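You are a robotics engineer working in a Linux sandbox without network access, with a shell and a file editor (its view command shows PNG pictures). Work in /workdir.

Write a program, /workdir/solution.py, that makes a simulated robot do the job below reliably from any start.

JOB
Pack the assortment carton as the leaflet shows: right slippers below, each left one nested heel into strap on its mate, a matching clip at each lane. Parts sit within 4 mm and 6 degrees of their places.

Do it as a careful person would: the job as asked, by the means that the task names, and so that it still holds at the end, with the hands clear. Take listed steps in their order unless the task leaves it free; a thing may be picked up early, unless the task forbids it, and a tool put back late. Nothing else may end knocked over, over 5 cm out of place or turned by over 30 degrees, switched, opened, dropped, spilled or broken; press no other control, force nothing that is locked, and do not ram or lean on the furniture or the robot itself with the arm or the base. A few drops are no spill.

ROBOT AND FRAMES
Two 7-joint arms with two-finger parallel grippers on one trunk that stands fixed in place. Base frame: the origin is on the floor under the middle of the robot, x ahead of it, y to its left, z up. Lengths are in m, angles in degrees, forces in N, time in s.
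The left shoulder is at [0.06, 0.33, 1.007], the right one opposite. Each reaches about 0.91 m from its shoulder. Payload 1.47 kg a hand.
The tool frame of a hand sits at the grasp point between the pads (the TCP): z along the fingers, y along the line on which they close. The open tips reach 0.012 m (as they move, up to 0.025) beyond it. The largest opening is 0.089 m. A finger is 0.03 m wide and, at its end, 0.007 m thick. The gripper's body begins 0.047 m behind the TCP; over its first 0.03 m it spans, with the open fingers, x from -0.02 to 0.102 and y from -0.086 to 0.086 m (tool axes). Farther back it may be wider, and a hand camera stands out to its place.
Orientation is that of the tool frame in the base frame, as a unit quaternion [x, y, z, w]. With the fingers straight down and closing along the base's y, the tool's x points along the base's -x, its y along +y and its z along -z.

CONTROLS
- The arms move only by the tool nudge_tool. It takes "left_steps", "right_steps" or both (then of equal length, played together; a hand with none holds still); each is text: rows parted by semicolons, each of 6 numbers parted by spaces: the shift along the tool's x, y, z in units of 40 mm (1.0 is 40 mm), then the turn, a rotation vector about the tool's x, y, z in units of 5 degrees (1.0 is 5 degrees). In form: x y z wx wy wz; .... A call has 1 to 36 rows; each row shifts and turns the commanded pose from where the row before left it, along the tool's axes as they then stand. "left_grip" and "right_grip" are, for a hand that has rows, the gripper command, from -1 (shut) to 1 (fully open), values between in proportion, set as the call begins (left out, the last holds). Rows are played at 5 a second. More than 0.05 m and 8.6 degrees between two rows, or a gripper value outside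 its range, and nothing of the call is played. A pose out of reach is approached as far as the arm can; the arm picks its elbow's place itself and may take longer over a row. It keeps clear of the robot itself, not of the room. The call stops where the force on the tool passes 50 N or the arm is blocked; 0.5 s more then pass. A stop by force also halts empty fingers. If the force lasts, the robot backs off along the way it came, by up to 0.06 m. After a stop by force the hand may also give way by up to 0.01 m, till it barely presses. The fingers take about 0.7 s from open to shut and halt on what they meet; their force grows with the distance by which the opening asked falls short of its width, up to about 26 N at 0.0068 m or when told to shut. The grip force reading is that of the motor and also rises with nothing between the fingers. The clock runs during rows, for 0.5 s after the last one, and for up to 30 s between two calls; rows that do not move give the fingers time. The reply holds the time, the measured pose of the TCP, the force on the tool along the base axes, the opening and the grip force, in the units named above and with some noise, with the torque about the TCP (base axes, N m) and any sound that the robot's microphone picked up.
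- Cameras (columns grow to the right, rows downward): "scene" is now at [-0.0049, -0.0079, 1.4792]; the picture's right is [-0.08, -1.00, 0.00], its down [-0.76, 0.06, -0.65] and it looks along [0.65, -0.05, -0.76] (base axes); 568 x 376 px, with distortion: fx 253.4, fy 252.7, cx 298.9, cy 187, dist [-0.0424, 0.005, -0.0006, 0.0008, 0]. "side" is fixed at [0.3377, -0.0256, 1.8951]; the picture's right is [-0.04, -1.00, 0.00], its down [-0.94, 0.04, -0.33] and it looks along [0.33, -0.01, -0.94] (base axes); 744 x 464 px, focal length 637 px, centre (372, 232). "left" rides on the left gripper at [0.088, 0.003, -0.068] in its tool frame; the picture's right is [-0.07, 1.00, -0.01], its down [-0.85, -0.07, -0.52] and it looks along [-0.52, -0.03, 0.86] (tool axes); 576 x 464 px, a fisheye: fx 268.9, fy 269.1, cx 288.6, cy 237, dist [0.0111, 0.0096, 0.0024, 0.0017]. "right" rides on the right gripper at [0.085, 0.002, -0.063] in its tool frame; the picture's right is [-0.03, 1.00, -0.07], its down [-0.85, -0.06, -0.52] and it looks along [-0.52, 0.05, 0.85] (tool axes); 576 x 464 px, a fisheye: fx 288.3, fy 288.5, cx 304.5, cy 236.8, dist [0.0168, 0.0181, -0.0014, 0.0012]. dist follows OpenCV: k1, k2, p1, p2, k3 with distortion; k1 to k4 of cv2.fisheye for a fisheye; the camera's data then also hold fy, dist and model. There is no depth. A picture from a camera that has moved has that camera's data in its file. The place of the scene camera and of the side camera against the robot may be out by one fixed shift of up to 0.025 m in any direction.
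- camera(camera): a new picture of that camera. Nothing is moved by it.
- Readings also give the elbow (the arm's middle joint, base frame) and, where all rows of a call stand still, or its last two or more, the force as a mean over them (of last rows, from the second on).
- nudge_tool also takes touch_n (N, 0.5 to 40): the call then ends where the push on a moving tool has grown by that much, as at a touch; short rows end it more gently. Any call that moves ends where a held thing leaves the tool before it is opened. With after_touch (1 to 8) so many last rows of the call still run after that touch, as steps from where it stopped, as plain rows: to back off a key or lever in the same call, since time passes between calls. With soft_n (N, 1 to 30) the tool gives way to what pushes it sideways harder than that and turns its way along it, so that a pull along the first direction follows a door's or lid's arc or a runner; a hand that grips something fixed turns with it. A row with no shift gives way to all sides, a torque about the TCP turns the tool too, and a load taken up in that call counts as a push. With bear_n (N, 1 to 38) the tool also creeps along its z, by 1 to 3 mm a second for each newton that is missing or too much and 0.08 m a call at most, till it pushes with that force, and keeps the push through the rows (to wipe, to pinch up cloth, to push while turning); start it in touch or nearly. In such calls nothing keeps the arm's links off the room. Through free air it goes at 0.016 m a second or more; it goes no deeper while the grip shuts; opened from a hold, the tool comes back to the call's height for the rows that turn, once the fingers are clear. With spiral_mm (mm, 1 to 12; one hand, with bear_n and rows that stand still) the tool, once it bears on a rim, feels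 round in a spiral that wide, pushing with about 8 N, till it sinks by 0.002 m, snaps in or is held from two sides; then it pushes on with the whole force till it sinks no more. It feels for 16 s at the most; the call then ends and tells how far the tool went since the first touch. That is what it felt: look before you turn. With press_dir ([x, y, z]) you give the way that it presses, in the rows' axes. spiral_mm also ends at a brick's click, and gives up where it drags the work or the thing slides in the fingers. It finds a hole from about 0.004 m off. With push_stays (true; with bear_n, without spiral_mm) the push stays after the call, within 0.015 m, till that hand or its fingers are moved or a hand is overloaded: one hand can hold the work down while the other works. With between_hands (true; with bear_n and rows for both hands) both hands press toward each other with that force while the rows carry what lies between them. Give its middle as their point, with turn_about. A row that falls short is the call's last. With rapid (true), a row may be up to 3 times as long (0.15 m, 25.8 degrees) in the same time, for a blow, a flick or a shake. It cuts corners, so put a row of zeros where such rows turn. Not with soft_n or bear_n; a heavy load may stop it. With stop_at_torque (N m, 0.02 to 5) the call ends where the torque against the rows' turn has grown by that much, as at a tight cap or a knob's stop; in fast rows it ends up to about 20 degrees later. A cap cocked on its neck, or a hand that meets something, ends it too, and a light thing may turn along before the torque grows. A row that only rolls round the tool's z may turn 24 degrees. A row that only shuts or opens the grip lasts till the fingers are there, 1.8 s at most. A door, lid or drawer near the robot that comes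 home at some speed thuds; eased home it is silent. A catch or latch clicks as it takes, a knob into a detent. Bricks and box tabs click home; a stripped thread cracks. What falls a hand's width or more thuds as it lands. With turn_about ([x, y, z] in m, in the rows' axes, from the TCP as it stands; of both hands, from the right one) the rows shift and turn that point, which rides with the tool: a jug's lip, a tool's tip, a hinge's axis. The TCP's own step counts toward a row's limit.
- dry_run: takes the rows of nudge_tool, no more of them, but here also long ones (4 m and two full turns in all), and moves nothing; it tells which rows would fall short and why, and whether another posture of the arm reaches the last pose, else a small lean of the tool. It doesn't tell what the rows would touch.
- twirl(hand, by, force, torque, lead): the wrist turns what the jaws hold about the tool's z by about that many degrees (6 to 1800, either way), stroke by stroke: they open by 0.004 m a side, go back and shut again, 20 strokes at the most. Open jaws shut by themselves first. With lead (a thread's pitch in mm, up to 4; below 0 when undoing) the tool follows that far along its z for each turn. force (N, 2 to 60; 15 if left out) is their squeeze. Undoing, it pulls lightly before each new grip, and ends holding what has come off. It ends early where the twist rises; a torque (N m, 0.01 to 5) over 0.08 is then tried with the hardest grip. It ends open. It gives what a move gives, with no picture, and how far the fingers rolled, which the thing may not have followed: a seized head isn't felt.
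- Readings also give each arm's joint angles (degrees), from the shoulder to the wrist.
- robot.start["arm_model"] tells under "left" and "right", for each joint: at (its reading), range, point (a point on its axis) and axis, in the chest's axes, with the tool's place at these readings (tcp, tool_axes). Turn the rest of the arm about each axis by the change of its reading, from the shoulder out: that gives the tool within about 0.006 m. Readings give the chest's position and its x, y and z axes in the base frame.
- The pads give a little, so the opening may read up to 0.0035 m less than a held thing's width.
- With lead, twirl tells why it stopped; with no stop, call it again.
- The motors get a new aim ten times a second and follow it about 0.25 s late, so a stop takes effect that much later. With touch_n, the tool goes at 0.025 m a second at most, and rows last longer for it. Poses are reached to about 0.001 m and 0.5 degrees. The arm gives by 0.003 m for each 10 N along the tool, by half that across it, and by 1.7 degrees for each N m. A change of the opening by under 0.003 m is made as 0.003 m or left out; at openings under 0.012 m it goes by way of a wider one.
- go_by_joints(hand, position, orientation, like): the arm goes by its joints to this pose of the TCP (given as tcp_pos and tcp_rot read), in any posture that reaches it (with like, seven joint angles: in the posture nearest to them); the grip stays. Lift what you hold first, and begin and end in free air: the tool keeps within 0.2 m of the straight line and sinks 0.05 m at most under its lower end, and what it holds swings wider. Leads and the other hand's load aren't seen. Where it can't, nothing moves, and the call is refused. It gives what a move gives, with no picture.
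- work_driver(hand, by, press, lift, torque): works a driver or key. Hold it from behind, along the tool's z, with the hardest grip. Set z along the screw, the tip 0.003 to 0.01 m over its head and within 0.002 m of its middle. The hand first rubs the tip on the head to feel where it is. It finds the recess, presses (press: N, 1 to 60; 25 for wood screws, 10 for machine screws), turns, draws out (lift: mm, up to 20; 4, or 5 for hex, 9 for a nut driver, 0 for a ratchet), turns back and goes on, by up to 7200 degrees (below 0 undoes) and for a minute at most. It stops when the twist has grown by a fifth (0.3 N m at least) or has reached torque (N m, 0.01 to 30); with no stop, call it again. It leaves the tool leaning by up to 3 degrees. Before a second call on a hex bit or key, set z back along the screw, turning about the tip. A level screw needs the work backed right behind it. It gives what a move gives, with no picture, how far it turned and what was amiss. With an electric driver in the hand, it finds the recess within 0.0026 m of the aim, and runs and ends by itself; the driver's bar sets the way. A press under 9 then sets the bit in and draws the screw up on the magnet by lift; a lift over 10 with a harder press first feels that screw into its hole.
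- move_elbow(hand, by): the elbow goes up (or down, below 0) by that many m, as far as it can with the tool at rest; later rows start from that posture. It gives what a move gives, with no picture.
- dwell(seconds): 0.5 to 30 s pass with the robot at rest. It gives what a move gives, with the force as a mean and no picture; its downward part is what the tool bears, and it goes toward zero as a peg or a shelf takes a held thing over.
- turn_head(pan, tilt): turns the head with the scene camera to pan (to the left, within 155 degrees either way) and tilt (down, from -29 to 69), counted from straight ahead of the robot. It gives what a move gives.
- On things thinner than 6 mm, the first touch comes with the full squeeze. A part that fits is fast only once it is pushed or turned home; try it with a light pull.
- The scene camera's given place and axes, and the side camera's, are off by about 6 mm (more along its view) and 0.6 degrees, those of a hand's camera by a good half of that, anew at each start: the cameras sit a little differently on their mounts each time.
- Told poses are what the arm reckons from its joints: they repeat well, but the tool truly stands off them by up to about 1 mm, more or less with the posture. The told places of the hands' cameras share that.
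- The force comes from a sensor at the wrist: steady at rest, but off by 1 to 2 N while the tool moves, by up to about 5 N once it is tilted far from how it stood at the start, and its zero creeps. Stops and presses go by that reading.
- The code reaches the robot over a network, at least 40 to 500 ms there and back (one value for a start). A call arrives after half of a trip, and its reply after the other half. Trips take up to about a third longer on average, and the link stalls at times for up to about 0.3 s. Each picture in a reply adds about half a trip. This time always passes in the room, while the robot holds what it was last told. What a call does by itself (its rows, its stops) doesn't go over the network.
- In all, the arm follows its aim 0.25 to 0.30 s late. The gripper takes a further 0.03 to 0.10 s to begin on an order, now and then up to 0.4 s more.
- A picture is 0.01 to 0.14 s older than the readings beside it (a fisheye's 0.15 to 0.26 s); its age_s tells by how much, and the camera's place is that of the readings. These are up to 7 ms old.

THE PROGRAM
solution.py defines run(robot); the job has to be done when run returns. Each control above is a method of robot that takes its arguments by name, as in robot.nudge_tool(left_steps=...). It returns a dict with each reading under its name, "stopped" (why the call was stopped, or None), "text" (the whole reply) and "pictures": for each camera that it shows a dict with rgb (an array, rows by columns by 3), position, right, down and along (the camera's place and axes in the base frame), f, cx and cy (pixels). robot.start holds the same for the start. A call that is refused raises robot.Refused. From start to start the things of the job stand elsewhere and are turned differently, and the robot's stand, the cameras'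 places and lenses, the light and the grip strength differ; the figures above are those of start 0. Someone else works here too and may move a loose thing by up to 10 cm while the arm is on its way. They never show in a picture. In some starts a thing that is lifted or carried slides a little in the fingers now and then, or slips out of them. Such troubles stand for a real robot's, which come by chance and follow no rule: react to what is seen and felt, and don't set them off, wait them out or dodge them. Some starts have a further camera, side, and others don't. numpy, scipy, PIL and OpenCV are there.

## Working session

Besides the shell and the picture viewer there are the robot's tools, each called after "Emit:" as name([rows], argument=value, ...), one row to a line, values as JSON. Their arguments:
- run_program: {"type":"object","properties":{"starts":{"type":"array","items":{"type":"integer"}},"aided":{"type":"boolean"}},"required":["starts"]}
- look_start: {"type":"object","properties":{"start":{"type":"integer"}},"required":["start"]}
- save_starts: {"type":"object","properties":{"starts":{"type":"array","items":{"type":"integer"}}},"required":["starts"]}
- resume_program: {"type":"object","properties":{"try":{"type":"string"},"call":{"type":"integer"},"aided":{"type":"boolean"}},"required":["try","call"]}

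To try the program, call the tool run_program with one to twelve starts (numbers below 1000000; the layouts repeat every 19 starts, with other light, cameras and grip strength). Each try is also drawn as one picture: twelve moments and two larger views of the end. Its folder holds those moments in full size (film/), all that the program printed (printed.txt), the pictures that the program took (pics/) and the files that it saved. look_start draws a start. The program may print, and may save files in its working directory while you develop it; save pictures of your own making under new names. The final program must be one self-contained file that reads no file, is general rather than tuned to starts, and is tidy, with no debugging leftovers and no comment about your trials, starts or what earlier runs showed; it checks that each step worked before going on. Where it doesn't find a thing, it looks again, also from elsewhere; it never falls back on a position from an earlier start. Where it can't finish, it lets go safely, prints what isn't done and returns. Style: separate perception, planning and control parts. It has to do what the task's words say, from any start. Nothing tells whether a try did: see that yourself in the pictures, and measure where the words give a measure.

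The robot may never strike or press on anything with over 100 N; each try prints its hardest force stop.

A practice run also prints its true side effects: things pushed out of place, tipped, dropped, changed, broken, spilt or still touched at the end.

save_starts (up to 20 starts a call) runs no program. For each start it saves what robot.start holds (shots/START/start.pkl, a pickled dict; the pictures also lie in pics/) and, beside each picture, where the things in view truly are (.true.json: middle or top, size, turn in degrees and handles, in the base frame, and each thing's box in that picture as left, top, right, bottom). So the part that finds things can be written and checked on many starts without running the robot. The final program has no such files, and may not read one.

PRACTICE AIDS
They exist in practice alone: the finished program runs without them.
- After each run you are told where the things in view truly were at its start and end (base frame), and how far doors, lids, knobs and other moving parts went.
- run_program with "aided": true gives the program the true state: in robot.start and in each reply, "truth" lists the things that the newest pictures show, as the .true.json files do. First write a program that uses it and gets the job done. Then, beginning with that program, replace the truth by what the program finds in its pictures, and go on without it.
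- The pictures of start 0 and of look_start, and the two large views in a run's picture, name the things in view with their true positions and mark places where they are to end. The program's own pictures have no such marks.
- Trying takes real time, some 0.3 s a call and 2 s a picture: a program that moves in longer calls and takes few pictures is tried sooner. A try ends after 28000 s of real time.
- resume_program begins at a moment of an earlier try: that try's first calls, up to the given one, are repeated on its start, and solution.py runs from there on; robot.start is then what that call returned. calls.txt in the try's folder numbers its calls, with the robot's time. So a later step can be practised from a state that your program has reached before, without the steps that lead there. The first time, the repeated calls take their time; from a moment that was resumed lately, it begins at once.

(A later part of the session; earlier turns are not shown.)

```bash
cd /workdir; cat src/10_geometry.py src/15_shapes.py src/20_view.py src/25_fit.py
```

```text
"""Packs the assortment carton: end pieces, dividers, right slippers, left slippers, clips.

Lengths are in mm and angles in degrees; only View and Arm deal in the robot's metres.
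The parts' measures are those of a set of scale 1. The set's true scale is taken from the carton.
"""
import collections
import contextlib
import copy
import functools
import itertools

import cv2
import numpy as np
from scipy import fft
from scipy.interpolate import CubicSpline
from scipy.optimize import linear_sum_assignment
from scipy.spatial.transform import Rotation

# ======================================================================================================
# Geometry
# ======================================================================================================

X, Y, Z = np.eye(3)
WIDE = 89.0  # the fingers' largest opening


def vec(*values):
    return np.array(values, float)


def unit(v):
    return v / (np.linalg.norm(v, axis=-1, keepdims=True) + 1e-12)


def wrap(angle, period=360):
    return (angle + period / 2) % period - period / 2


def sin(angle):
    return np.sin(np.radians(angle))


def cos(angle):
    return np.cos(np.radians(angle))


def arccos(value):
    return np.degrees(np.arccos(np.clip(value, -1, 1)))


def toward(angle):
    return vec(cos(angle), sin(angle), 0)


def bearing(v):
    return np.degrees(np.arctan2(v[1], v[0]))


def turn(rotation_vector):
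    return cv2.Rodrigues(np.radians(rotation_vector))[0]


def angle_of(R):
    return arccos((np.trace(R) - 1) / 2)


class Pose:
    """A rigid frame. `a @ b` chains two frames, `a(points)` maps points out of the frame."""

    def __init__(self, p=(0, 0, 0), R=None, yaw=0):
        self.p = np.array(p, float)
        self.R = turn(Z * yaw) if R is None else R

    def __matmul__(self, other):
        return Pose(self(other.p), self.R @ other.R)

    def __call__(self, points):
        return np.asarray(points, float) @ self.R.T + self.p

    @property
    def inverse(self):
        return Pose(-self.p @ self.R, self.R.T)

    @property
    def yaw(self):
        return bearing(self.R[:, 0])

    @property
    def tilt(self):
        return arccos(self.R[2, 2])

    def shifted(self, by):
        return Pose(self.p + by, self.R)

    def turned(self, rotation_vector, about=None):
        R, about = turn(rotation_vector), self.p if about is None else about
        return Pose(about + R @ (self.p - about), R @ self.R)


class Box:
    def __init__(self, pose, low, high):
        self.pose, self.low, self.high = pose, vec(*low), vec(*high)

    def distance(self, points):
        """Signed distance of each point: below zero inside the box."""
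        local = self.pose.inverse(points)
        out = np.maximum(self.low - local, local - self.high)
        return np.linalg.norm(np.maximum(out, 0), axis=-1) + np.minimum(out.max(-1), 0)

    def hides(self, eye, points, margin):
        """Whether the box, grown by the margin, stands between the eye and each point."""
        inward = self.pose.inverse
        origin = inward(eye)
        ray = inward(points) - origin + 1e-9
        a, b = (self.low - margin - origin) / ray, (self.high + margin - origin) / ray
        return np.maximum(np.minimum(a, b).max(-1), 0) < np.minimum(np.maximum(a, b).min(-1), 1)


def hand_rotation(heading, lean=(0, 0)):
    """The hand with its camera side toward `heading`, the fingers leaning off the vertical toward (x, y)."""
    return turn(vec(lean[1], -lean[0], 0)) @ turn(Z * heading) @ np.diag([1.0, -1.0, -1.0])


def heading_and_lean(R):
    lean = unit(R[:2, 2]) * arccos(-R[2, 2])
    return bearing(turn(vec(-lean[1], lean[0], 0)) @ R[:, 0]), lean


def finger_reach(opening):
    """How far the fingertips stand beyond the TCP at this opening."""
    return np.sqrt(55.0 ** 2 - (opening / 2 - 9) ** 2) - 30.07


def at_tips(point, R, opening):
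    """The TCP pose that puts the middle between the fingertips on the point."""
    return Pose(point - R[:, 2] * finger_reach(opening), R)


def way_out(hand):
    """The steepest way up along the faces of the pads."""
    return unit(Z - hand.R[:, 1] * hand.R[2, 1])


class Trouble(Exception):
    """A step did not go as planned."""


# ======================================================================================================
# The parts
# ======================================================================================================

CARTON_SIZE, WALL, FLOOR = vec(280.1, 297.6, 68.5), 3.3, 4.0
END_PIECE_SIZE, GROOVE = vec(290.0, 15.3, 46.0), 9.3
DIVIDER_SIZE = vec(260.0, 3.0, 57.0)
SLIPPER_SIZE, FOOTBED = vec(61.0, 154.0, 46.0), 14.0
CLIP_SIZE, CLIP_SEAT = vec(32.0, 10.0, 25.0), 52.5  # the seat is the height of its underside on the carton's wall
LANE_PITCH = 73.4
RACK_FLOOR = 5.0
STRAP_REAR, STRAP_MIDDLE, STRAP_FRONT = 3.4, 29.7, 53.5
NEST = 21.0  # a nested slipper's underside, on the rim of its mate's sole

# A right slipper with its toe toward +y: the sole's outline, its wall as (inset, height at the heel, height at
# the toe), and the strap's arches at the rear, in the middle and at the front.
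SOLE = ((0.1, -77.4), (16.6, -72.2), (24.7, -54.4), (26.0, -25.2), (29.4, 4.7), (29.9, 34.9),
        (24.0, 58.2), (11.0, 71.8), (-3.1, 75.3), (-18.2, 70.5), (-27.9, 55.6), (-30.3, 29.7),
        (-27.6, 0.2), (-23.7, -28.0), (-24.7, -54.5), (-16.7, -72.5))
SOLE_WALL = ((4.8, 0.4, 2.4), (0.2, 2.9, 4.1), (0.0, 14.1, 11.5), (0.5, 17.2, 15.3))
STRAP = (((-27.3, -3.8, 18.2), (-25.0, 2.9, 34.7), (-14.2, 4.7, 43.6), (-0.1, 5.5, 45.5),
          (13.6, 4.9, 43.1), (24.1, 3.6, 34.4), (28.1, -4.3, 18.6)),
         ((-29.6, 30.0, 17.0), (-25.4, 29.8, 27.6), (-13.6, 29.6, 34.8), (-0.1, 29.8, 37.5),
          (12.7, 29.4, 33.5), (24.0, 30.0, 27.3), (29.0, 30.0, 16.8)),
         ((-26.5, 57.8, 15.9), (-22.3, 55.5, 23.3), (-11.9, 53.9, 27.3), (0.0, 52.6, 28.0),
          (11.0, 51.7, 26.6), (21.5, 50.8, 22.5), (25.9, 51.0, 16.2)))


def dotted(line, spacing=3.0):
    """Evenly spaced points along a polyline, with its direction at each."""
    line = np.asarray(line, float)
    steps = np.diff(line, axis=0)
    length = np.r_[0, np.cumsum(np.linalg.norm(steps, axis=1))]
    count = max(1, int(length[-1] / spacing))
    at = (np.arange(count) + 0.5) * length[-1] / count
    index = np.searchsorted(length, at) - 1
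    directions = unit(steps[index])
    return line[index] + directions * (at - length[index])[:, None], directions


def closed(loop):
    return np.concatenate([loop, loop[:1]])


def corners(size):
    return np.array(list(itertools.product((-0.5, 0.5), (-0.5, 0.5), (0, 1)))) * size


def top_loop(size):
    """The top face's edge, anticlockwise."""
    return closed(vec((-0.5, -0.5, 1), (0.5, -0.5, 1), (0.5, 0.5, 1), (-0.5, 0.5, 1)) * size)


class Shape:
    """The edges by which a thing is seen. Its origin is the middle of its underside.

    plan: level loops that are searched for. If `lit`, they bound a top face that is lighter than what is beside it.
    solids: convex point sets whose joint silhouette shows. creases: (line, direction from which it shows).
    """

    def __init__(self, size, plan, lit=False, solids=(), creases=(), period=180, spacing=3.0):
        self.size, self.lit, self.solids, self.period, self.spacing = size, lit, solids, period, spacing
        self.plan = [np.concatenate(part) for part in zip(*(dotted(loop, spacing) for loop in plan))]
        self.creases = [dotted(line, spacing) + (facing,) for line, facing in creases]

    def squashed(self, share, centre, axis):
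        """The shape as it looks when it is squeezed along the axis to that share of its size."""
        def squash(points):
            return points + (share - 1) * np.outer((points - centre) @ axis, axis)
        shape = copy.copy(self)
        shape.solids = [squash(points) for points in self.solids]
        shape.creases = [(squash(points), *rest) for points, *rest in self.creases]
        return shape

    def block_edges(self, eye):
        """The edges of a block that has fallen over: those of all its faces that show."""
        middle, found = Z * self.size[2] / 2, []
        for a, b in itertools.combinations(corners(self.size), 2):
            if (a == b).sum() == 2 and np.any((a == b) & ((eye - a) * (a - middle) > 0)):
                found.append(dotted((a, b), self.spacing))
        points, directions = (np.concatenate(part) for part in zip(*found))
        return points, directions, np.zeros(len(points), bool)

    def edges(self, eye):
        """Points, directions and `lit` marks of the edges that show from the eye."""
        found = [self.plan] if self.lit and eye[2] > self.size[2] else []
        lit_count = sum(len(points) for points, _ in found)
        for points, directions, facing in self.creases:
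            shown = (eye - points) @ facing > 0
            found.append((points[shown], directions[shown]))
        forward = unit(Z * self.size[2] / 2 - eye)
        across = np.linalg.svd(forward[None])[2][1:]

        def flat(points):
            return ((points - eye) @ across.T / ((points - eye) @ forward)[:, None]).astype(np.float32)

        rims = [closed(solid[cv2.convexHull(flat(solid), returnPoints=False)[:, 0]]) for solid in self.solids]
        for rim in rims:
            points, directions = dotted(rim, self.spacing)
            shown = points[:, 2] < self.size[2] + (-2 if lit_count else 2)
            for other in (flat(r) for r in rims if r is not rim):
                inward = unit(np.diff(other, axis=0))[:, ::-1] * (-1, 1)
                shown &= ((flat(points)[:, None] - other[:-1]) * inward).sum(-1).min(1) < 0
            found.append((points[shown], directions[shown]))
        points, directions = (np.concatenate(part) for part in zip(*found))
        return points, directions, np.arange(len(points)) < lit_count


def end_piece_shape():
    """Its three grooves face -y."""
    loop, (_, thickness, height) = top_loop(END_PIECE_SIZE), END_PIECE_SIZE
    notches = [(k * LANE_PITCH + dx * GROOVE, dy * GROOVE - thickness / 2, height)
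               for k in (-1, 0, 1) for dx, dy in ((-0.5, 0), (-0.5, 1), (0.5, 1), (0.5, 0))]
    return Shape(END_PIECE_SIZE, [np.r_[loop[:1], notches, loop[1:]]], True, [corners(END_PIECE_SIZE)], period=360)


def slipper_shape(mirror):
    curve = CubicSpline(np.arange(len(SOLE) + 1), closed(vec(*SOLE)), bc_type='periodic')
    at = np.arange(0, len(SOLE), 0.25)
    outline, inward = curve(at), unit(curve(at, 1))[:, ::-1] * (-1, 1)
    flip = vec(mirror, 1, 1)
    rings = [np.c_[outline + inward * inset, np.interp(outline[:, 1], (-77, 77), heights)] * flip
             for inset, *heights in SOLE_WALL]
    rear, middle, front = (CubicSpline(np.arange(7), arch)(np.linspace(0, 6, 19)) * flip for arch in STRAP)
    creases = [(rear[3:-3], vec(0, 1, 0.2)), (rear[3:-3] * (0.92, 1, 0.94), vec(0, -1, -0.2)),
               (front[3:-3], vec(0, -1, 0.2)), (front[3:-3] * (0.94, 1, 0.92), vec(0, 1, -0.2))]
    return Shape(SLIPPER_SIZE, [closed(rings[2])], False, [np.concatenate(rings), np.r_[rear, middle, front]],
                 creases, period=360)


def plain_block(size):
    return Shape(size, [top_loop(size)], False, [corners(size)], [(top_loop(size), Z)], spacing=1.5)


CARTON = Shape(CARTON_SIZE, [top_loop(CARTON_SIZE), top_loop(CARTON_SIZE - 2 * WALL * (X + Y))[::-1]], True,
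               spacing=6.0)
END_PIECE = end_piece_shape()
DIVIDER = Shape(DIVIDER_SIZE, [top_loop(DIVIDER_SIZE)], True, [corners(DIVIDER_SIZE)])
SLIPPERS = RIGHT_SLIPPER, LEFT_SLIPPER = slipper_shape(1), slipper_shape(-1)
CLIP = plain_block(CLIP_SIZE)


class Thing:
    """A shape at a pose, with how well it matched the pictures (0 to 1) and the lane that its colour belongs to."""

    def __init__(self, shape, pose, scale, match=0.0, lane=None):
        self.shape, self.pose, self.scale, self.match, self.lane = shape, pose, scale, match, lane

    def at(self, *point):
        """A point given in the measures of a set of scale 1."""
        return self.pose(vec(*point) * self.scale)

    @property
    def middle(self):
        return self.at(0, 0, self.shape.size[2] / 2)

    @property
    def lowest(self):
        return self.pose(np.concatenate(self.shape.solids) * self.scale)[:, 2].min()

    @property
    def spine(self):
        """Points along its length, well within it."""
        size = self.shape.size
        height = size[2] * (0.18 if self.shape in SLIPPERS else 0.82 if self.shape is CLIP else 0.5)
        return self.pose((np.outer(np.linspace(-0.4, 0.4, 61), size * (size == size.max())) + Z * height) * self.scale)

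    def facing(self, eye):
        """How squarely a plate's broad face is seen from the eye: 1 or -1 head on, 0 edge on."""
        return unit(self.pose.inverse(eye))[1]

    def edges(self, eye):
        fallen = self.shape not in SLIPPERS and self.pose.tilt > 15
        edges = self.shape.block_edges if fallen else self.shape.edges
        points, directions, lit = edges(self.pose.inverse(eye) / self.scale)
        return self.pose(points * self.scale), directions @ self.pose.R.T, lit

    def outline(self, eye):
        """Points along all the edges that may show from the eye."""
        points = self.edges(eye)[0]
        return np.r_[points, points - Z * (CARTON_SIZE[2] - FLOOR / 2) * self.scale] if self.shape is CARTON else points

    def moved(self, pose):
        thing = copy.copy(self)
        thing.pose = pose
        return thing

    def rolled_over(self, axis):
        return self.moved(self.pose.turned(self.pose.R @ axis * 180, self.middle))

    def box(self, low=None, high=None):
        if low is None:
            low, high = corners(self.shape.size)[[0, -1]]
        return Box(self.pose, vec(*low) * self.scale, vec(*high) * self.scale)

    def boxes(self):
        """The room that it takes up."""
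        if self.shape is CARTON:
            x, y, z = corners(CARTON_SIZE)[-1]
            return [self.box((-x, -y, 0), (WALL - x, y, z)), self.box((x - WALL, -y, 0), (x, y, z)),
                    self.box((-x, -y, 0), (x, WALL - y, z)), self.box((-x, y - WALL, 0), (x, y, z))]
        if self.shape in SLIPPERS:
            return [self.box((-27, -75, 0), (27, 75, 17)), self.box((-29, 0, 0), (29, 55, 30)),
                    self.box((-21, 4, 0), (21, 32, 45))]
        return [self.box()]


# ======================================================================================================
# Perception
# ======================================================================================================

SEEN, FAINT = 0.45, 0.33        # the least matches at which a thing counts as seen, and as possibly seen
PRINT_SHIFT = vec(-0.03, 0.04)  # the tint of a thing against that of its print on the leaflet's warm paper


def sample(image, pixels, how=cv2.INTER_LINEAR):
    grid = pixels.astype(np.float32).reshape(-1, pixels.shape[-2], 2)
    return cv2.remap(image, grid, None, how, borderMode=cv2.BORDER_REPLICATE).reshape(*pixels.shape[:-1], -1)


def tints(colours):
    """Colours without their brightness: the logarithms of red and of blue against green."""
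    logs = np.log(colours + 4)
    return logs[..., ::2] - logs[..., 1:2]


def main_tint(colours):
    return np.median(tints(colours).reshape(-1, 2), axis=0)


class View:
    """One picture of a hand's fisheye camera, with the pose and opening of the hand that took it."""

    def __init__(self, picture, hand, opening):
        axes = np.array([picture['right'], picture['down'], picture['along']], float).T
        self.told = Pose(1000 * vec(*picture['position']), Rotation.from_matrix(axes).as_matrix())
        self.pose, self.hand, self.opening = self.told, hand, opening
        self.cast = np.zeros(2)
        self.focal = vec(picture['f'], picture['fy'])
        self.centre = vec(picture['cx'], picture['cy']) - 0.5
        self.lens = np.r_[picture['dist'][3::-1], 1.0]
        self.image = cv2.GaussianBlur(np.asarray(picture['rgb'], np.float32), (0, 0), 0.6)
        self.weight = np.ones(self.image.shape[:2], np.float32)

    def singling_out(self, tint, others):
        """The view with little weight on edges that lie away from this tint or belong to the other things."""
        view = copy.copy(self)
        miss = np.linalg.norm(tints(self.image) - self.cast - tint, axis=-1)
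        alike = cv2.erode(np.exp(-(miss / 0.2) ** 4).astype(np.float32), np.ones((3, 3)))
        explained = np.zeros_like(alike)
        for thing in others:
            for pixel in self.project(thing.outline(self.pose.p)).round().astype(int):
                cv2.circle(explained, tuple(pixel.tolist()), 3, 0.8, -1)
        view.weight = cv2.dilate(alike, np.ones((11, 11))) * (1 - explained)
        return view

    def corrected(self, mount_error):
        view = copy.copy(self)
        view.pose = self.told @ mount_error
        return view

    def project(self, points):
        q = (points - self.pose.p) @ self.pose.R
        radius = np.hypot(q[..., 0], q[..., 1]) + 1e-9
        angle = np.arctan2(radius, q[..., 2])
        return q[..., :2] * (angle * np.polyval(self.lens, angle ** 2) / radius)[..., None] * self.focal + self.centre

    def shows(self, points, screens=()):
        """Whether each point is in the picture, hidden neither by the hand nor by one of the boxes."""
        pixels = self.project(points)
        size = vec(*self.image.shape[1::-1])
        seen = np.all((pixels > 6) & (pixels < size - 7), -1) & (np.linalg.norm(pixels - size / 2, axis=-1) < 300)
        for box in hand_boxes(self.hand, self.opening) + list(screens):
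            seen &= ~box.hides(self.pose.p, points, 1.0)
        return seen


def hand_boxes(hand, opening):
    """Fingers, knuckles, links and palm of a hand."""
    tip, inner = finger_reach(opening), opening / 2
    boxes = [Box(hand, (-32, -54, -130), (32, 54, -45))]
    for side in (Pose(), Pose(yaw=180)):
        boxes += [Box(hand @ side, (-15, inner, tip - 42), (15, inner + 7, tip)),
                  Box(hand @ side, (-8, inner, tip - 42), (8, inner + 13, tip - 5)),
                  Box(hand @ side, (-17, inner, tip - 54), (17, inner + 19, tip - 36)),
                  Box(hand @ side, (-17, 0, -50), (17, inner + 46, tip - 50))]
    return boxes


def freedom(shift=(0, 0, 0), turns=(0, 0, 0), percent=0, mount_shift=0, mount_turn=0):
    """The spreads of what a fit may change. The last is the blur that widens light faces."""
    return np.r_[shift, turns, percent, [mount_shift] * 3, [mount_turn] * 3, 0.2]


ON_LEVEL = freedom((20, 20, 0.1), (0, 0, 10))
ANY_POSE = freedom((20, 20, 10), (10, 10, 10))
SAGGING = freedom((1, 1, 1), (3, 0, 1))
ANY_SIZE = freedom((20, 20, 20), (0, 0, 10), 5)
WITH_MOUNT = freedom((20, 20, 20), (0, 0, 10), 5, 4, 0.6)
MOUNT_AND_OFFSET = freedom((3, 3, 0), mount_shift=4, mount_turn=0.6)


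def nearest_edges(view, points, directions, lit, reach):
    """Looks across each projected edge point for the best edge within `reach` pixels.

    Returns the normals in the picture, the edges' offsets along them and the edges' strengths (0 to 1).
    """
    pixels = view.project(points)
    along = unit(view.project(points + directions) - pixels)
    normals = along[:, ::-1] * (1, -1)
    offsets = np.arange(-reach - 1, reach + 1.1, 0.5)
    lines = pixels[:, None] + offsets[:, None] * normals[:, None]
    colours = sample(view.image, np.stack([lines + k * along[:, None] for k in (-1, 0, 1)]), cv2.INTER_CUBIC).mean(0)
    change = colours[:, 2:] - colours[:, :-2]
    hue_change = change - change.mean(-1, keepdims=True)
    slope = np.where(lit[:, None], change @ vec(1.6, 0.6, -0.8), np.linalg.norm(change + 1.5 * hue_change, axis=-1))
    slope /= 1 + colours.mean((1, 2))[:, None] / 100
    before, here, after, offsets = slope[:, :-2], slope[:, 1:-1], slope[:, 2:], offsets[2:-2]
    peaks = np.where((here > before) & (here >= after), np.maximum(here, 0), 0)
    peaks *= sample(view.weight, lines[:, 2:-2])[..., 0] ** 2
    best = np.arange(len(points)), np.argmax(peaks * np.exp(-0.7 * (offsets / reach) ** 2), axis=1)
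    fraction = (before[best] - after[best]) / np.minimum(before[best] - 2 * here[best] + after[best], -1e-6)
    return normals, offsets[best[1]] + 0.25 * np.clip(fraction, -1, 1), peaks[best] ** 2 / (peaks[best] ** 2 + 16)


def edge_evidence(thing, view, screens, reach):
    points, directions, lit = thing.edges(view.pose.p)
    seen = view.shows(points, screens)
    if seen.sum() < 5:
        return None
    return (points[seen], lit[seen]) + nearest_edges(view, points[seen], directions[seen], lit[seen], reach)


def match_of(thing, views, screens=()):
    """The share of the thing's visible edges that the pictures confirm."""
    votes = [np.zeros(10)]
    for view in views:
        evidence = edge_evidence(thing, view, screens, 3)
        if evidence:
            points, _, _, offsets, strengths = evidence
            tolerance = np.hypot(0.6, 0.5 * view.focal[0] / np.linalg.norm(points - view.pose.p, axis=1))
            votes.append(strengths * np.exp(-0.5 * (offsets / tolerance) ** 2))
    return np.concatenate(votes).mean()


def fit(thing, views, spread, screens=(), reaches=(6, 4, 3, 2, 2), axes=np.eye(3)):
    """Moves the thing along and about the axes until its edges lie on those of the pictures.

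    Returns the thing and the views; these have changed if the spread lets the camera's mount change.
    """
    free = np.flatnonzero(spread)
    total = np.zeros(len(free))
    thing, views = copy.copy(thing), [copy.copy(view) for view in views]
    for reach in reaches:
        rows, errors, weights = [], [], []
        pivot = thing.middle
        for view in views:
            evidence = edge_evidence(thing, view, screens, reach)
            if not evidence:
                continue
            points, lit, normals, offsets, strengths = evidence
            gain = ((view.project(points + 0.1 * np.eye(3)[:, None]) - view.project(points)) * normals).sum(-1).T * 10
            rows.append(np.c_[gain @ axes, np.radians(np.cross(points - pivot, gain)) @ axes,
                              ((points - pivot) * gain).sum(1) / 100, -gain @ view.pose.R,
                              -np.radians(np.cross(points - view.pose.p, gain)) @ view.pose.R, lit][:, free])
            errors.append(offsets)
            weights.append(strengths)
        if not rows:
            break
        rows, errors, weights = np.concatenate(rows), np.concatenate(errors), np.concatenate(weights)
        step = np.zeros(len(free))
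        for width in reach * vec(0.8, 0.5, 0.3, 0.2, 0.2):
            weighted = rows.T * weights / (1 + ((errors - rows @ step) / width) ** 2) ** 2
            step = np.linalg.solve(weighted @ rows + np.diag(spread[free] ** -2.0),
                                   weighted @ errors - total / spread[free] ** 2)
        total[:-1] += step[:-1]
        change = np.zeros(len(spread))
        change[free] = step
        thing.pose = thing.pose.shifted((thing.pose.p - pivot) * change[6] / 100)
        thing.pose = thing.pose.turned(axes @ change[3:6], pivot).shifted(axes @ change[:3])
        thing.scale *= 1 + change[6] / 100
        for view in views:
            view.pose = view.pose @ Pose(change[7:10], turn(change[10:13]))
    thing.match = match_of(thing, views, screens)
    return thing, views


def stencil(cells, directions, size, lit=False):
    """Two grids that, laid over two layers of a chart, tell how well it shows edges at these cells."""
    dx, dy = unit(directions[:, :2]).T
    near = np.floor(cells[:, :2]).astype(int) + np.array(list(itertools.product((0, 1), repeat=2)))[:, None]
    shares = (1 - abs(near - cells[:, :2])).prod(-1) / len(cells)
    index = (near % size @ (size, 1)).ravel()
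    return np.float32([np.bincount(index, (shares * weights).ravel(), size ** 2).reshape(size, size)
                       for weights in ((-dy, dx) if lit else (dy ** 2 - dx ** 2, -2 * dx * dy))])


class Chart:
    """A level grid over a stretch of the table, on which the pictures' edges are laid over each other."""

    def __init__(self, views, low, high, height, cell):
        self.low, self.cell, self.height = vec(*low), cell, height
        x, y = np.meshgrid(*(np.arange(a, b, cell) for a, b in zip(low, high)), indexing='ij')
        points = np.stack([x, y, np.full_like(x, height)], -1)
        edges, count = 0, 0.3
        for view in views:
            seen = cv2.resize(view.shows(points[::4, ::4]).astype(np.float32), x.shape[::-1])[..., None] > 0.99
            pixels = view.project(points)
            picture = cv2.GaussianBlur(sample(view.image, pixels), (0, 0), 0.6)
            grey = picture.mean(-1, keepdims=True)
            gx, gy = np.gradient(picture + 1.5 * (picture - grey), axis=(0, 1)) / (1 + grey / 100)
            lines = np.dstack([(gx ** 2 - gy ** 2).sum(-1), 2 * (gx * gy).sum(-1)])
            lines /= (gx ** 2 + gy ** 2).sum(-1, keepdims=True) + 80
            light = np.dstack([gx[..., 0], gy[..., 0]])
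            light /= np.sqrt((light ** 2).sum(-1, keepdims=True) + 30)
            edges = edges + seen * sample(view.weight, pixels) * np.dstack([lines, light])
            count = count + seen
        self.edges = (edges / count).astype(np.float32)

    def search(self, shape, scale, count, blur, yaws=None):
        """The places where the shape's plan fits best."""
        points, directions = shape.plan
        radius = np.linalg.norm(points[:, :2], axis=1).max() * scale
        if yaws is None:
            yaws = np.arange(0, shape.period, min(10, np.degrees(1.6 * max(blur, self.cell) / radius)))
        layers = cv2.split(cv2.GaussianBlur(self.edges, (0, 0), blur / self.cell))[2 * shape.lit:][:2]
        half = int(radius / self.cell) + 2
        best, best_yaw = np.full(layers[0].shape, -1, np.float32), np.zeros(layers[0].shape)
        for yaw in yaws:
            R = turn(Z * yaw)
            kernels = stencil(points @ R.T * scale / self.cell + half, directions @ R.T, 2 * half + 1, shape.lit)
            score = sum(cv2.filter2D(layer, -1, kernel, borderType=cv2.BORDER_CONSTANT)
                        for layer, kernel in zip(layers, kernels))
            best_yaw[score > best] = yaw
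            best = np.maximum(best, score)
        peaks = np.argwhere((best == cv2.dilate(best, np.ones((7, 7)))) & (best > 0.05))
        peaks = peaks[np.argsort(-best[tuple(peaks.T)])[:count]]
        return [Thing(shape, Pose(np.r_[self.low + peak * self.cell, self.height - points[0, 2] * scale],
                                  yaw=best_yaw[tuple(peak)]), scale, best[tuple(peak)]) for peak in peaks]


def ranked(things):
    return sorted(things, key=lambda thing: -thing.match)


def best_of(things):
    return ranked(things)[0]


def find_carton(views):
    """The carton, of unknown size and at an unknown height, and the error in the mount of the views' camera."""
    guesses = []
    for rim in np.arange(770, 845, 8):
        chart = Chart(views, (420, -380), (1000, 330), rim, 3.0)
        for scale in (0.94, 0.97, 1.0, 1.03, 1.06):
            guesses += chart.search(plain_block(CARTON_SIZE), scale, 2, 3.0, np.arange(-16, 17, 2))
    fits = []
    for guess in ranked(guesses)[:8]:
        carton, _ = fit(Thing(CARTON, guess.pose, guess.scale), views, ANY_SIZE, reaches=(6, 5))
        fits.append(fit(carton, views, WITH_MOUNT, reaches=(5, 4, 3, 3, 2, 2)))
    carton, views = max(fits, key=lambda found: found[0].match)
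    return carton, views[0].told.inverse @ views[0].pose
```

```bash
cd /workdir; cat src/30_find.py
```

```text
def overlap(a, b):
    """Whether two things would stand in each other."""
    return any(box.distance(a.spine).min() < min(a.shape.size) / 4 + 2 for box in b.boxes())


def slid_into_place(thing, views, screens):
    """A long thin thing matches nearly as well when it is off along its length, so all such places are tried."""
    places = [thing.moved(thing.pose @ Pose(X * by)) for by in range(-100, 101, 8)]
    places.sort(key=lambda place: -match_of(place, views, screens))
    return best_of(fit(place, views, ON_LEVEL, screens)[0] for place in [thing] + places[:2])


def find_things(shapes, views, low, high, floors, scale, others, tries):
    """Things of these shapes that stand upright on one of the floor heights between `low` and `high`, best first."""
    shape, guesses, fits = shapes[0], [], []
    cell = 1.5 if shape is CLIP else 2.0 if shape.lit else 3.0
    margin = shape.size.max() * 0.55
    screens = [box for thing in others for box in thing.boxes()]
    for floor in floors:
        chart = Chart(views, vec(*low) - margin, vec(*high) + margin, floor + shape.plan[0][0, 2] * scale, cell)
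        guesses += chart.search(shape, scale, 12 * tries, cell * 0.8)
    kept = []
    for guess in ranked(guesses):
        if len(kept) < tries and not any(overlap(guess, thing) for thing in others + kept):
            kept.append(guess)
    for guess in kept:
        poses = [Pose(np.r_[guess.pose.p[:2], floor], yaw=guess.pose.yaw + yaw)
                 for yaw in range(0, shape.period, 180) for floor in floors]
        thing = best_of(fit(Thing(kind, pose, scale), views, ON_LEVEL, screens)[0] for kind in shapes for pose in poses)
        fits.append(slid_into_place(thing, views, screens) if shape is DIVIDER and thing.match > 0.3 else thing)
    found = []
    for thing in ranked(fits):
        if not any(overlap(thing, other) for other in others + found):
            found.append(thing)
    return found


def attitudes(shape, step):
    """Rotations that lay the shape in all ways, so finely that none of its points jumps by more than the step."""
    long = np.argmax(shape.size)
    swing = min(22.5, np.degrees(2 * step / shape.size[long]))
    period = 360 if shape in SLIPPERS else 180
    steepest = 20 if shape.lit else 90
    for pitch in np.linspace(-steepest, steepest, 2 * round(steepest / swing / 1.3) + 1):
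        for yaw in np.linspace(0, period, int(period * cos(pitch) / swing) + 1, endpoint=False):
            for roll in np.arange(0, period, 22.5):
                yield turn(Z * yaw) @ turn((Y, X)[long] * pitch) @ turn((X, Y)[long] * roll)


def guesses_in_any_pose(shape, scale, views, spot, floor):
    """Poses of all kinds, round the spot and up to a carton's height over the floor, that fit the views' edges."""
    cell, size = (1.6, 160) if shape is CLIP else (3.6, 144 if shape.lit else 108)
    low = spot[:2] - cell * size / 2
    levels = floor + np.arange(4, 125, 5.5 * cell)
    charts = np.array([[cv2.split(cv2.GaussianBlur(Chart([view], low, low + cell * (size - 0.5), level, cell).edges,
                                                   (0, 0), 1.0))[:2] for view in views] for level in levels])
    spectra, guesses = fft.rfft2(charts), []
    for R in attitudes(shape, 4.4 * cell):
        centred = Pose(R=R) @ Pose(-Z * shape.size[2] * scale / 2)
        gaps = levels - floor + Thing(shape, centred, scale).lowest
        possible = np.flatnonzero((gaps > -3 * cell) & (gaps < CARTON_SIZE[2] + 3 * cell))
        middle, kernels = np.r_[spot[:2], np.clip(spot[2], *levels[possible[[0, -1]]])], []
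        for eye in (view.pose.p - middle for view in views):
            points, directions, _ = Thing(shape, centred, scale).edges(eye)
            rays = np.array([points, points + directions]) - eye
            here, ahead = eye - rays * eye[2] / rays[..., 2:]
            kernels.append(stencil(-here / cell, ahead - here, size))
        scores = fft.irfft2((spectra[possible] * fft.rfft2(np.array(kernels))).sum((1, 2)))
        level, *peak = np.unravel_index(np.argmax(scores), scores.shape)
        middle = np.r_[low + cell * vec(*peak), levels[possible][level]]
        guesses.append(Thing(shape, centred.shifted(middle), scale, scores.max()))
    return guesses


def distinct(things, count, distance=15, angle=25):
    """The best of the things, leaving out those that lie nearly like a better one."""
    kept = []
    for thing in ranked(things):
        if len(kept) < count and all(np.linalg.norm(thing.middle - other.middle) > distance
                                     or angle_of(thing.pose.R.T @ other.pose.R) > angle for other in kept):
            kept.append(thing)
    return kept


def find_in_any_pose(shape, scale, views, spot, floor):
    """The likeliest poses of a thing that may lie anyhow near the spot."""
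    def fitted(thing):
        return fit(thing, views, ANY_POSE, reaches=(18, 15, 12, 9, 6, 4, 3, 2))[0]
    found = []
    for thing in distinct(map(fitted, distinct(guesses_in_any_pose(shape, scale, views, spot, floor), 40)), 4):
        swings = np.minimum(20, 2000 / np.sqrt((shape.size ** 2).sum() - shape.size ** 2))
        for swing in np.concatenate([np.diag(swings) * share for share in (1, -1, 0.5, -0.5)]):
            thing = best_of([thing, fitted(thing.moved(thing.pose.turned(thing.pose.R @ swing, thing.middle)))])
        found.append(thing)
    return found


def slot_evidence(clip, views, screens):
    """Above zero if a clip's narrow faces show its slot where it should be, below zero if it is rolled over.

    An end face shows where the slot ends; the underside shows the slot as a stripe.
    """
    (x, _, z), evidence = CLIP_SIZE / 2, 0
    for view, up, side in itertools.product(views, (-1, 1), (-1, 0, 1)):
        if side:
            normal, probes = side * X, [[(side * x, y, z + up * level) for y in (-1, 0, 1)] for level in (5, 1.5, 6)]
        else:
            normal, probes = -up * Z, [[(along, y, z - up * z) for along in (-8, 0, 8)] for y in (-3, 0, 3)]
        points = clip.pose(vec(*probes) * clip.scale)
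        facing = clip.pose.R @ normal @ unit(view.pose.p - clip.middle)
        if facing > 0.35 and view.shows(points, screens).all():
            light = np.log(sample(view.image, view.project(points)).mean((1, 2)) + 4)
            evidence += up * facing * abs(light @ (-0.5, 1, -0.5))
    note('  slot %.2f' % evidence)  #dev
    return evidence


def groove_evidence(piece, views, screens):
    """Above zero if an end piece's grooves show dark in the face that should have them, below zero if in the other."""
    evidence = 0
    for view in views:
        facing = piece.facing(view.pose.p)
        probes = [(k * LANE_PITCH, np.sign(facing) * END_PIECE_SIZE[1] / 2, z) for k in (-1, 0, 1) for z in range(8, 40, 5)]
        points = piece.pose(np.array([probes, probes + 12 * X]) * piece.scale)
        shown = view.shows(points, screens).all(0)
        if abs(facing) > 0.3 and shown.sum() > 3:
            groove, plain = np.log(sample(view.image, view.project(points[:, shown])).mean((1, 2)) + 4)
            evidence += facing * (groove + 0.12 - plain)
    return evidence


def chamfer_evidence(divider, view, screens):
    """Above zero if a close view of a divider's end shows the lower corner cut off, below zero if the upper one."""
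    divider, _ = fit(divider, [view], ON_LEVEL, screens)
    end, face, _ = np.sign(divider.pose.inverse(view.pose.p))
    evidence = 0
    for level, inward in ((0, 1), (1, -1)):
        corner = DIVIDER_SIZE * (end / 2, face / 2, level)
        points = np.array([divider.at(*corner + depth * vec(-end, 0, inward)) for depth in (0.7, 3.5, -1)])
        tip, inside, outside = sample(view.image, view.project(points))
        vote = np.linalg.norm(tip - inside) - np.linalg.norm(tip - outside)
        note('  chamfer', level, '%.1f' % (inward * vote), view.shows(points, screens).all())  #dev
        evidence += inward * vote * view.shows(points, screens).all()
    return evidence


def tints_of(thing, views, screens=()):
    """The thing's tint in each view that shows it. A clip's top glares, so its faces are looked at if they show."""
    shares = np.array(list(itertools.product(np.linspace(-0.2, 0.2, 7), repeat=2)))
    height = {CARTON: FLOOR, CLIP: CLIP_SIZE[2]}.get(thing.shape, FOOTBED)
    tops, faces = [], []
    for view in views:
        patches, facing = [(tops, np.insert(shares * thing.shape.size[:2], 2, height, 1))], thing.facing(view.pose.p)
        if thing.shape is CLIP and abs(facing) > 0.2:
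            patches.append((faces, np.insert(1.6 * shares + (0, 0.5), 1, np.sign(facing) / 2, 1) * CLIP_SIZE))
        for found, patch in patches:
            points = thing.pose(patch * thing.scale)
            points = points[view.shows(points, screens)]
            if len(points) > 15:
                found.append(main_tint(sample(view.image, view.project(points))) - view.cast)
    return faces or tops


def likely_lanes(misses):
    """For each lane, whether a thing whose tint misses those of the lanes by so much may belong to it."""
    return misses < min(0.25, misses.min() + 0.12)


def read_leaflet(view):
    """Finds the leaflet's picture of the packed carton from above.

    Returns the lanes' tints from left to right and the rays to the picture's corners, or None.
    """
    u, v = np.meshgrid(np.linspace(-1.2, 1.2, 720), np.linspace(-0.9, 0.9, 540))
    rays = np.dstack([u, v, np.ones_like(u)]) @ view.pose.R.T
    picture = sample(view.image, view.project(view.pose.p + rays))
    light = picture.min(-1)
    best, best_contrast = None, 0.25
    for share in (0.85, 0.7, 0.55):
        ink = cv2.morphologyEx((light < share * np.percentile(light, 92)).astype(np.uint8), cv2.MORPH_OPEN,
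                               np.ones((5, 5)))
        for contour in cv2.findContours(ink, cv2.RETR_LIST, cv2.CHAIN_APPROX_SIMPLE)[0]:
            quad = np.float32([contour[np.argmax(contour[:, 0] @ way), 0]
                               for way in ((-1, -1), (1, -1), (1, 1), (-1, 1))])
            area = cv2.contourArea(quad)
            if area < 1500 or abs(cv2.contourArea(contour) / area - 1) > 0.12:
                continue
            warp = cv2.getPerspectiveTransform(quad, np.float32([(0, 0), (100, 0), (100, 100), (0, 100)]))
            panel = cv2.warpPerspective(picture, warp, (100, 100))
            lanes = np.stack([panel[:, middle - 4:middle + 4] for middle in (13, 38, 62, 87)])
            profile = np.log(lanes.mean((2, 3)) + 4)
            straps = np.maximum(profile[:, 23:31].mean(1), profile[:, 69:77].mean(1))
            contrast = (profile[:, 40:60].mean(1) - straps).min()
            hues = np.array([main_tint(lane[40:60]) for lane in lanes]) - view.cast
            varied = min(np.linalg.norm(a - b) for a, b in itertools.combinations(hues, 2)) > 0.08
            if varied and contrast > best_contrast:
                best, best_contrast = (hues, unit(rays[tuple(quad.astype(int).T[::-1])])), contrast
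    return best


def leaflet_box(eyes, corner_rays):
    """The room that the leaflet takes up, from where its lower right picture is seen to be."""
    across = np.eye(3) - np.einsum('vci,vcj->vcij', corner_rays, corner_rays)
    a, b, c, d = np.linalg.solve(across.sum(0), np.einsum('vcij,vj->ci', across, eyes)[..., None])[..., 0]
    right = unit((b + c - a - d) * (1, 1, 0))
    normal = unit(np.cross(right, a + b - c - d))
    pose = Pose((a + b + c + d) / 4, np.c_[right, np.cross(normal, right), normal])
    return Box(pose, (-390, -75, -12), (68, 270, 2))


def refit(thing, views, screens, radius):
    """Fits a thing that may have shifted by about the radius on its level."""
    return best_of(fit(thing.moved(thing.pose.shifted(by)), views, ON_LEVEL, screens)[0] for by in around(radius))


def unlevelled(thing, views, screens):
    """The thing with its height and tilt set free, if they then change and it matches clearly better."""
    free, _ = fit(thing, views, ANY_POSE, screens, (10, 8, 6, 4, 3, 2, 2))
    changed = abs(free.middle - thing.middle)[2] > 3.5 or angle_of(free.pose.R.T @ thing.pose.R) > 4
    return free if changed and free.match > thing.match + (0.2 if thing.shape.lit else 0.07) else thing


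def fit_held(thing, view, width):
    """The slipper in the fingers, where it is seen to be. It sags there, and is squeezed below its width."""
    hand, share = thing.pose.inverse @ view.hand, min(1, view.opening / width)
    shapes = [thing.shape.squashed(share + more, hand(Z * 8) / thing.scale, hand.R[:, 1]) for more in (0, -0.02, 0.03)]
    sagged = best_of(fit(Thing(shape, thing.pose, thing.scale), [view], SAGGING, (), (12, 8, 6, 4, 3, 2),
                         thing.pose.R)[0] for shape in shapes)
    slid = unlevelled(sagged, [view], ())
    found = thing.moved(slid.pose)
    if slid is sagged:
        change = thing.pose.inverse @ sagged.pose
        if abs(change.p[0]) < 3 and abs(change.yaw) < 3:
            found.pose = thing.pose @ Pose(change.p * Z, turn(X * bearing(change.R[1:, 1])))
    found.match = slid.match
    return found


def around(radius):
    return [vec(0, 0, 0)] + [radius * toward(angle) for angle in range(0, 360, 60) if radius]


class Bench:
    """What is known of the carton, the leaflet and the parts."""

    def __init__(self, carton):
        self.carton, self.scale, self.table = carton, carton.scale, carton.pose.p[2]
        self.parts, self.leaflet, self.lane_tints = [], None, None
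        self.missing = []  # parts that have to be found anew, each where it was last known to be
        self.spots = []    # where the table has borne parts
        self.blocked = []  # poses at which a hand has failed
        x, y, _ = CARTON_SIZE / 2
        self.fixtures = [carton.box(*np.sort(vec(inner, (x + 15, y + 15, 14)) * (i, j, 1), axis=0))
                         for inner in ((x - 28, y, 0), (x, y - 28, 0))
                         for i, j in itertools.product((-1, 1), repeat=2)]  # the corner brackets; later the rack too

    def boxes(self, *but):
        return [box for thing in [self.carton] + self.parts if thing not in but for box in thing.boxes()]

    def walls(self, *but):
        """The boxes of all that is made of card."""
        return self.boxes(*but, *(part for part in self.parts if not part.shape.lit))

    def local(self, point):
        """The point in the carton's frame, in the measures of a set of scale 1."""
        return self.carton.pose.inverse(point) / self.scale

    def area_of(self, thing):
        """0 in the carton, 1 to its left, -1 to its right."""
        where = self.local(thing.pose.p)[:2]
        return 0 if np.all(abs(where) < CARTON_SIZE[:2] / 2 + 4) else int(np.sign(where[1]))

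    def on_table(self, point):
        """Whether the table is known to go on under this point."""
        return np.linalg.norm((self.spots - point)[:, :2], axis=1).min() < 100 and self.local(point)[0] > -165

    def take_leaflet(self, views):
        """Takes the lanes' colours from the leaflet, if two views agree on them. Things are paler than their print."""
        reads = [(view.pose.p,) + read for view, read in zip(views, map(read_leaflet, views)) if read]
        for (eye_a, tints_a, rays_a), (eye_b, tints_b, rays_b) in itertools.combinations(reads, 2):
            if abs(tints_a - tints_b).max() < 0.08:
                printed = (tints_a + tints_b) / 2
                self.lane_tints = 0.75 * printed + 0.25 * printed.mean(0) + PRINT_SHIFT
                self.leaflet = leaflet_box(np.array([eye_a, eye_b]), np.array([rays_a, rays_b]))
                return True
        return False

    def colour_misses(self, thing, views, screens):
        """How far the thing's tint is from that of each lane."""
        seen = tints_of(thing, views, screens)
        return np.linalg.norm(self.lane_tints - np.median(seen, 0), axis=1) if seen else np.ones(4)

    def sorted_out(self, misses):
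        """Of things with these misses in colour, the likeliest ones that make up a set, each given its lane."""
        kept = []
        for shape, count in ((END_PIECE, 2), (DIVIDER, 3), (RIGHT_SLIPPER, 4), (LEFT_SLIPPER, 4), (CLIP, 4)):
            things = [thing for thing in misses if thing.shape is shape]
            gains = np.array([(thing.match + (not self.area_of(thing)) - 5 * misses[thing] ** 2)
                              * likely_lanes(misses[thing]) for thing in things]).reshape(-1, 4)[:, :count]
            for index, lane in zip(*linear_sum_assignment(gains, maximize=True)):
                if gains[index, lane] > 0:
                    things[index].lane = None if shape.lit else int(lane)
                    kept.append(things[index])
        return kept

    def take_stock(self, views, area, low, high):
        """Replaces what is known of the parts in an area beside the carton by what the views show."""
        found = {part: vec(*(part.lane not in (None, lane) for lane in range(4)))
                 for part in self.parts if self.area_of(part) != area}
        for shapes, floors, tries in (((END_PIECE,), [0], 4), ((DIVIDER,), [0, RACK_FLOOR], 5), (SLIPPERS, [0], 8),
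                                      ((CLIP,), [0], 10)):
            others = [self.carton, *found]
            screens = [box for thing in others for box in thing.boxes()]
            floors = self.table + self.scale * vec(*floors)
            for thing in find_things(shapes, views, low, high, floors, self.scale, others, tries):
                misses = np.zeros(4) if thing.shape.lit else self.colour_misses(thing, views, screens)
                beside = abs(self.local(thing.pose.p)[1]) > CARTON_SIZE[1] / 2 + 4 or not thing.shape.lit
                if (self.area_of(thing) == area and beside and thing.match > SEEN and any(likely_lanes(misses))
                        and not self.in_fixture(thing)):
                    thing.match = (thing.match + match_of(thing, views)) / 2  # what is mostly hidden counts less
                    found[thing] = misses
        self.parts = self.sorted_out(found)
        for part in self.parts:
            if self.area_of(part) == area:
                self.spots += [np.r_[point[:2], self.table] for point in part.spine[10::20]]
                if part.shape is DIVIDER and part.lowest > self.table + RACK_FLOOR / 2:
                    self.fixtures.append(part.box((-85, -13.5, -RACK_FLOOR), (85, 13.5, 15)))

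    def track_carton(self, views, radius=0):
        """Follows the carton, which has some play between its brackets, with all that is in it."""
        inside = [thing for thing in self.parts if self.area_of(thing) == 0]
        carton = refit(self.carton, views, self.boxes(self.carton), radius)
        note('carton', '%.2f' % carton.match, carton.pose.p - self.carton.pose.p, '%.2f' % (carton.pose.yaw - self.carton.pose.yaw))  #dev
        if carton.match > SEEN and np.linalg.norm(carton.pose.p - self.carton.pose.p) < 2 * radius + 3:
            for thing in inside:
                thing.pose = carton.pose @ self.carton.pose.inverse @ thing.pose
            self.carton.pose = carton.pose

    def track(self, part, views, radius=3):
        """Follows a part that should be about where it was. Returns whether it was found there."""
        screens, thin = self.boxes(part), part.shape is DIVIDER
        found = refit(part, views, screens, 0 if thin and not self.area_of(part) else radius)
        if thin and self.area_of(part):
            found = slid_into_place(found, views, screens)
        if len(views) > 1 and not thin:
            found = unlevelled(found, views, screens)
        note('track', name(part), '%.2f' % found.match, (found.middle - part.middle) @ part.pose.R, 't%.0f' % found.pose.tilt, versus(found, *views[::-1]))  #dev
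        if found.match < self.least_match(found):
            return False
        part.pose, part.match = found.pose, found.match
        return True

    def review(self, fallen, views):
        """Follows the parts on the table that a fallen part may have struck."""
        for part in self.parts[:]:
            if self.area_of(part) and part.box().distance(fallen.spine).min() < 60 and not self.track(part, views):
                self.mislay(part)

    def least_match(self, thing):
        """Card shows only faintly against the carton."""
        return FAINT if thing.shape.lit and not self.area_of(thing) else SEEN

    def in_fixture(self, thing):
        """Whether what looks like a clip is a part of a bracket or of the rack."""
        core = 0.4 * thing.middle + 0.6 * thing.pose(corners(thing.shape.size) * self.scale)
        return thing.shape is CLIP and any(box.distance(core).min() < -1 for box in self.fixtures)

    def has_room(self, thing):
        """Whether the thing would be above the table and in front of the leaflet, and is none of the known things."""
        spine, solids = thing.spine, self.carton.boxes() + [part.boxes()[0] for part in self.parts]
        return (spine[:, 2].min() > self.table - 5 and not self.leaflet.hides(self.carton.at(0, 0, 300), thing.middle, 8)
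                and all(box.distance(spine).min() > 1 for box in solids) and not self.in_fixture(thing)
                and all(part.box().distance(spine).max() > 5 for part in self.parts if part.shape is thing.shape))

    def candidates(self, guess, views, radius):
        """Where a missing part may be, in any pose, within the radius of the place that is guessed."""
        shape, spot = guess.shape, guess.middle
        alike = [thing for thing in [self.carton] + self.parts if thing.lane == guess.lane]
        singled = [view.singling_out(0 if shape.lit else self.lane_tints[guess.lane], alike) for view in views]
        found = find_in_any_pose(shape, self.scale, singled, spot, self.table) + [refit(guess, views, self.boxes(), 3)]
        if shape not in SLIPPERS:
            floors = self.table + self.scale * vec(0, RACK_FLOOR if shape.lit else CLIP_SEAT)
            found += find_things((shape,), views, spot[:2] - 130, spot[:2] + 130, floors, self.scale,
                                 alike * shape.lit, 4)
        for thing in found:
            thing.lane = guess.lane
            if shape is END_PIECE and thing.pose.tilt > 15 and thing.pose.R[:, 0] @ guess.pose.R[:, 0] < 0:
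                thing.pose = thing.rolled_over(Y).pose  # it looks alike end for end, but a fall doesn't turn it so
            if shape is DIVIDER and thing.pose.tilt > 90:
                thing.pose = thing.rolled_over(X).pose
        note('cands', name(guess), *['\n %.2f %s t%.0f%s %s' % (t.match, self.local(t.middle).round(), t.pose.tilt, ' X'[not self.has_room(t)], versus(t, *views)) for t in distinct(found, 3)])  #dev
        return ranked(thing for thing in found if thing.match > FAINT and self.has_room(thing)
                      and np.linalg.norm((thing.middle - spot)[:2]) < radius)

    def settled(self, thing, views):
        """The thing fitted freely, or flat on what bears it if it is nearly so."""
        thing, _ = fit(thing, views, ANY_POSE, self.boxes(), (4, 3, 2, 2))
        up = max(thing.pose.R.T[2:] if thing.shape in SLIPPERS else np.r_[thing.pose.R.T, -thing.pose.R.T], key=Z.dot)
        level = thing.moved(thing.pose.turned(np.degrees(np.cross(up, Z)), thing.middle))
        floors = [0, RACK_FLOOR * (thing.shape is DIVIDER)] if self.area_of(thing) else [FLOOR]
        floors += [CLIP_SEAT] * (thing.shape is CLIP)
        miss = min(self.scale * vec(*floors) + self.table - level.lowest, key=abs)
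        if arccos(up[2]) > 5 or abs(miss) > 3.5:
            return thing
        return fit(level.moved(level.pose.shifted(Z * miss)), views, ON_LEVEL, self.boxes())[0]

    def confirmed(self, thing, views):
        """The thing as it is seen to lie, or None if it doesn't stand this closer test."""
        screens = self.boxes()
        thing = self.settled(thing, views)
        if thing.shape is CLIP or thing.shape is END_PIECE and thing.pose.tilt > 15:
            evidence = (slot_evidence if thing.shape is CLIP else groove_evidence)(thing, views, screens)
            if evidence < 0 and self.has_room(thing.rolled_over(X)):
                thing = self.settled(thing.rolled_over(X), views)
        elif thing.shape in SLIPPERS:
            mate = Thing(SLIPPERS[thing.shape is RIGHT_SLIPPER], thing.pose, self.scale)
            if self.settled(mate, views).match > thing.match + 0.05:
                return None
        note('confirm', name(thing), '%.2f' % thing.match, self.local(thing.middle).round(), thing.pose.R[2].round(2), 'y%.0f' % thing.pose.yaw, versus(thing, *views), thing.shape.lit or (100 * self.colour_misses(thing, views, screens)).round())  #dev
        coloured = thing.shape.lit or likely_lanes(self.colour_misses(thing, views, screens))[thing.lane]
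        return thing if coloured and thing.match > self.least_match(thing) + 0.15 * (thing.shape is CLIP) else None

    def mislay(self, part):
        if part in self.parts:
            self.parts.remove(part)
            self.missing.append(part)
```

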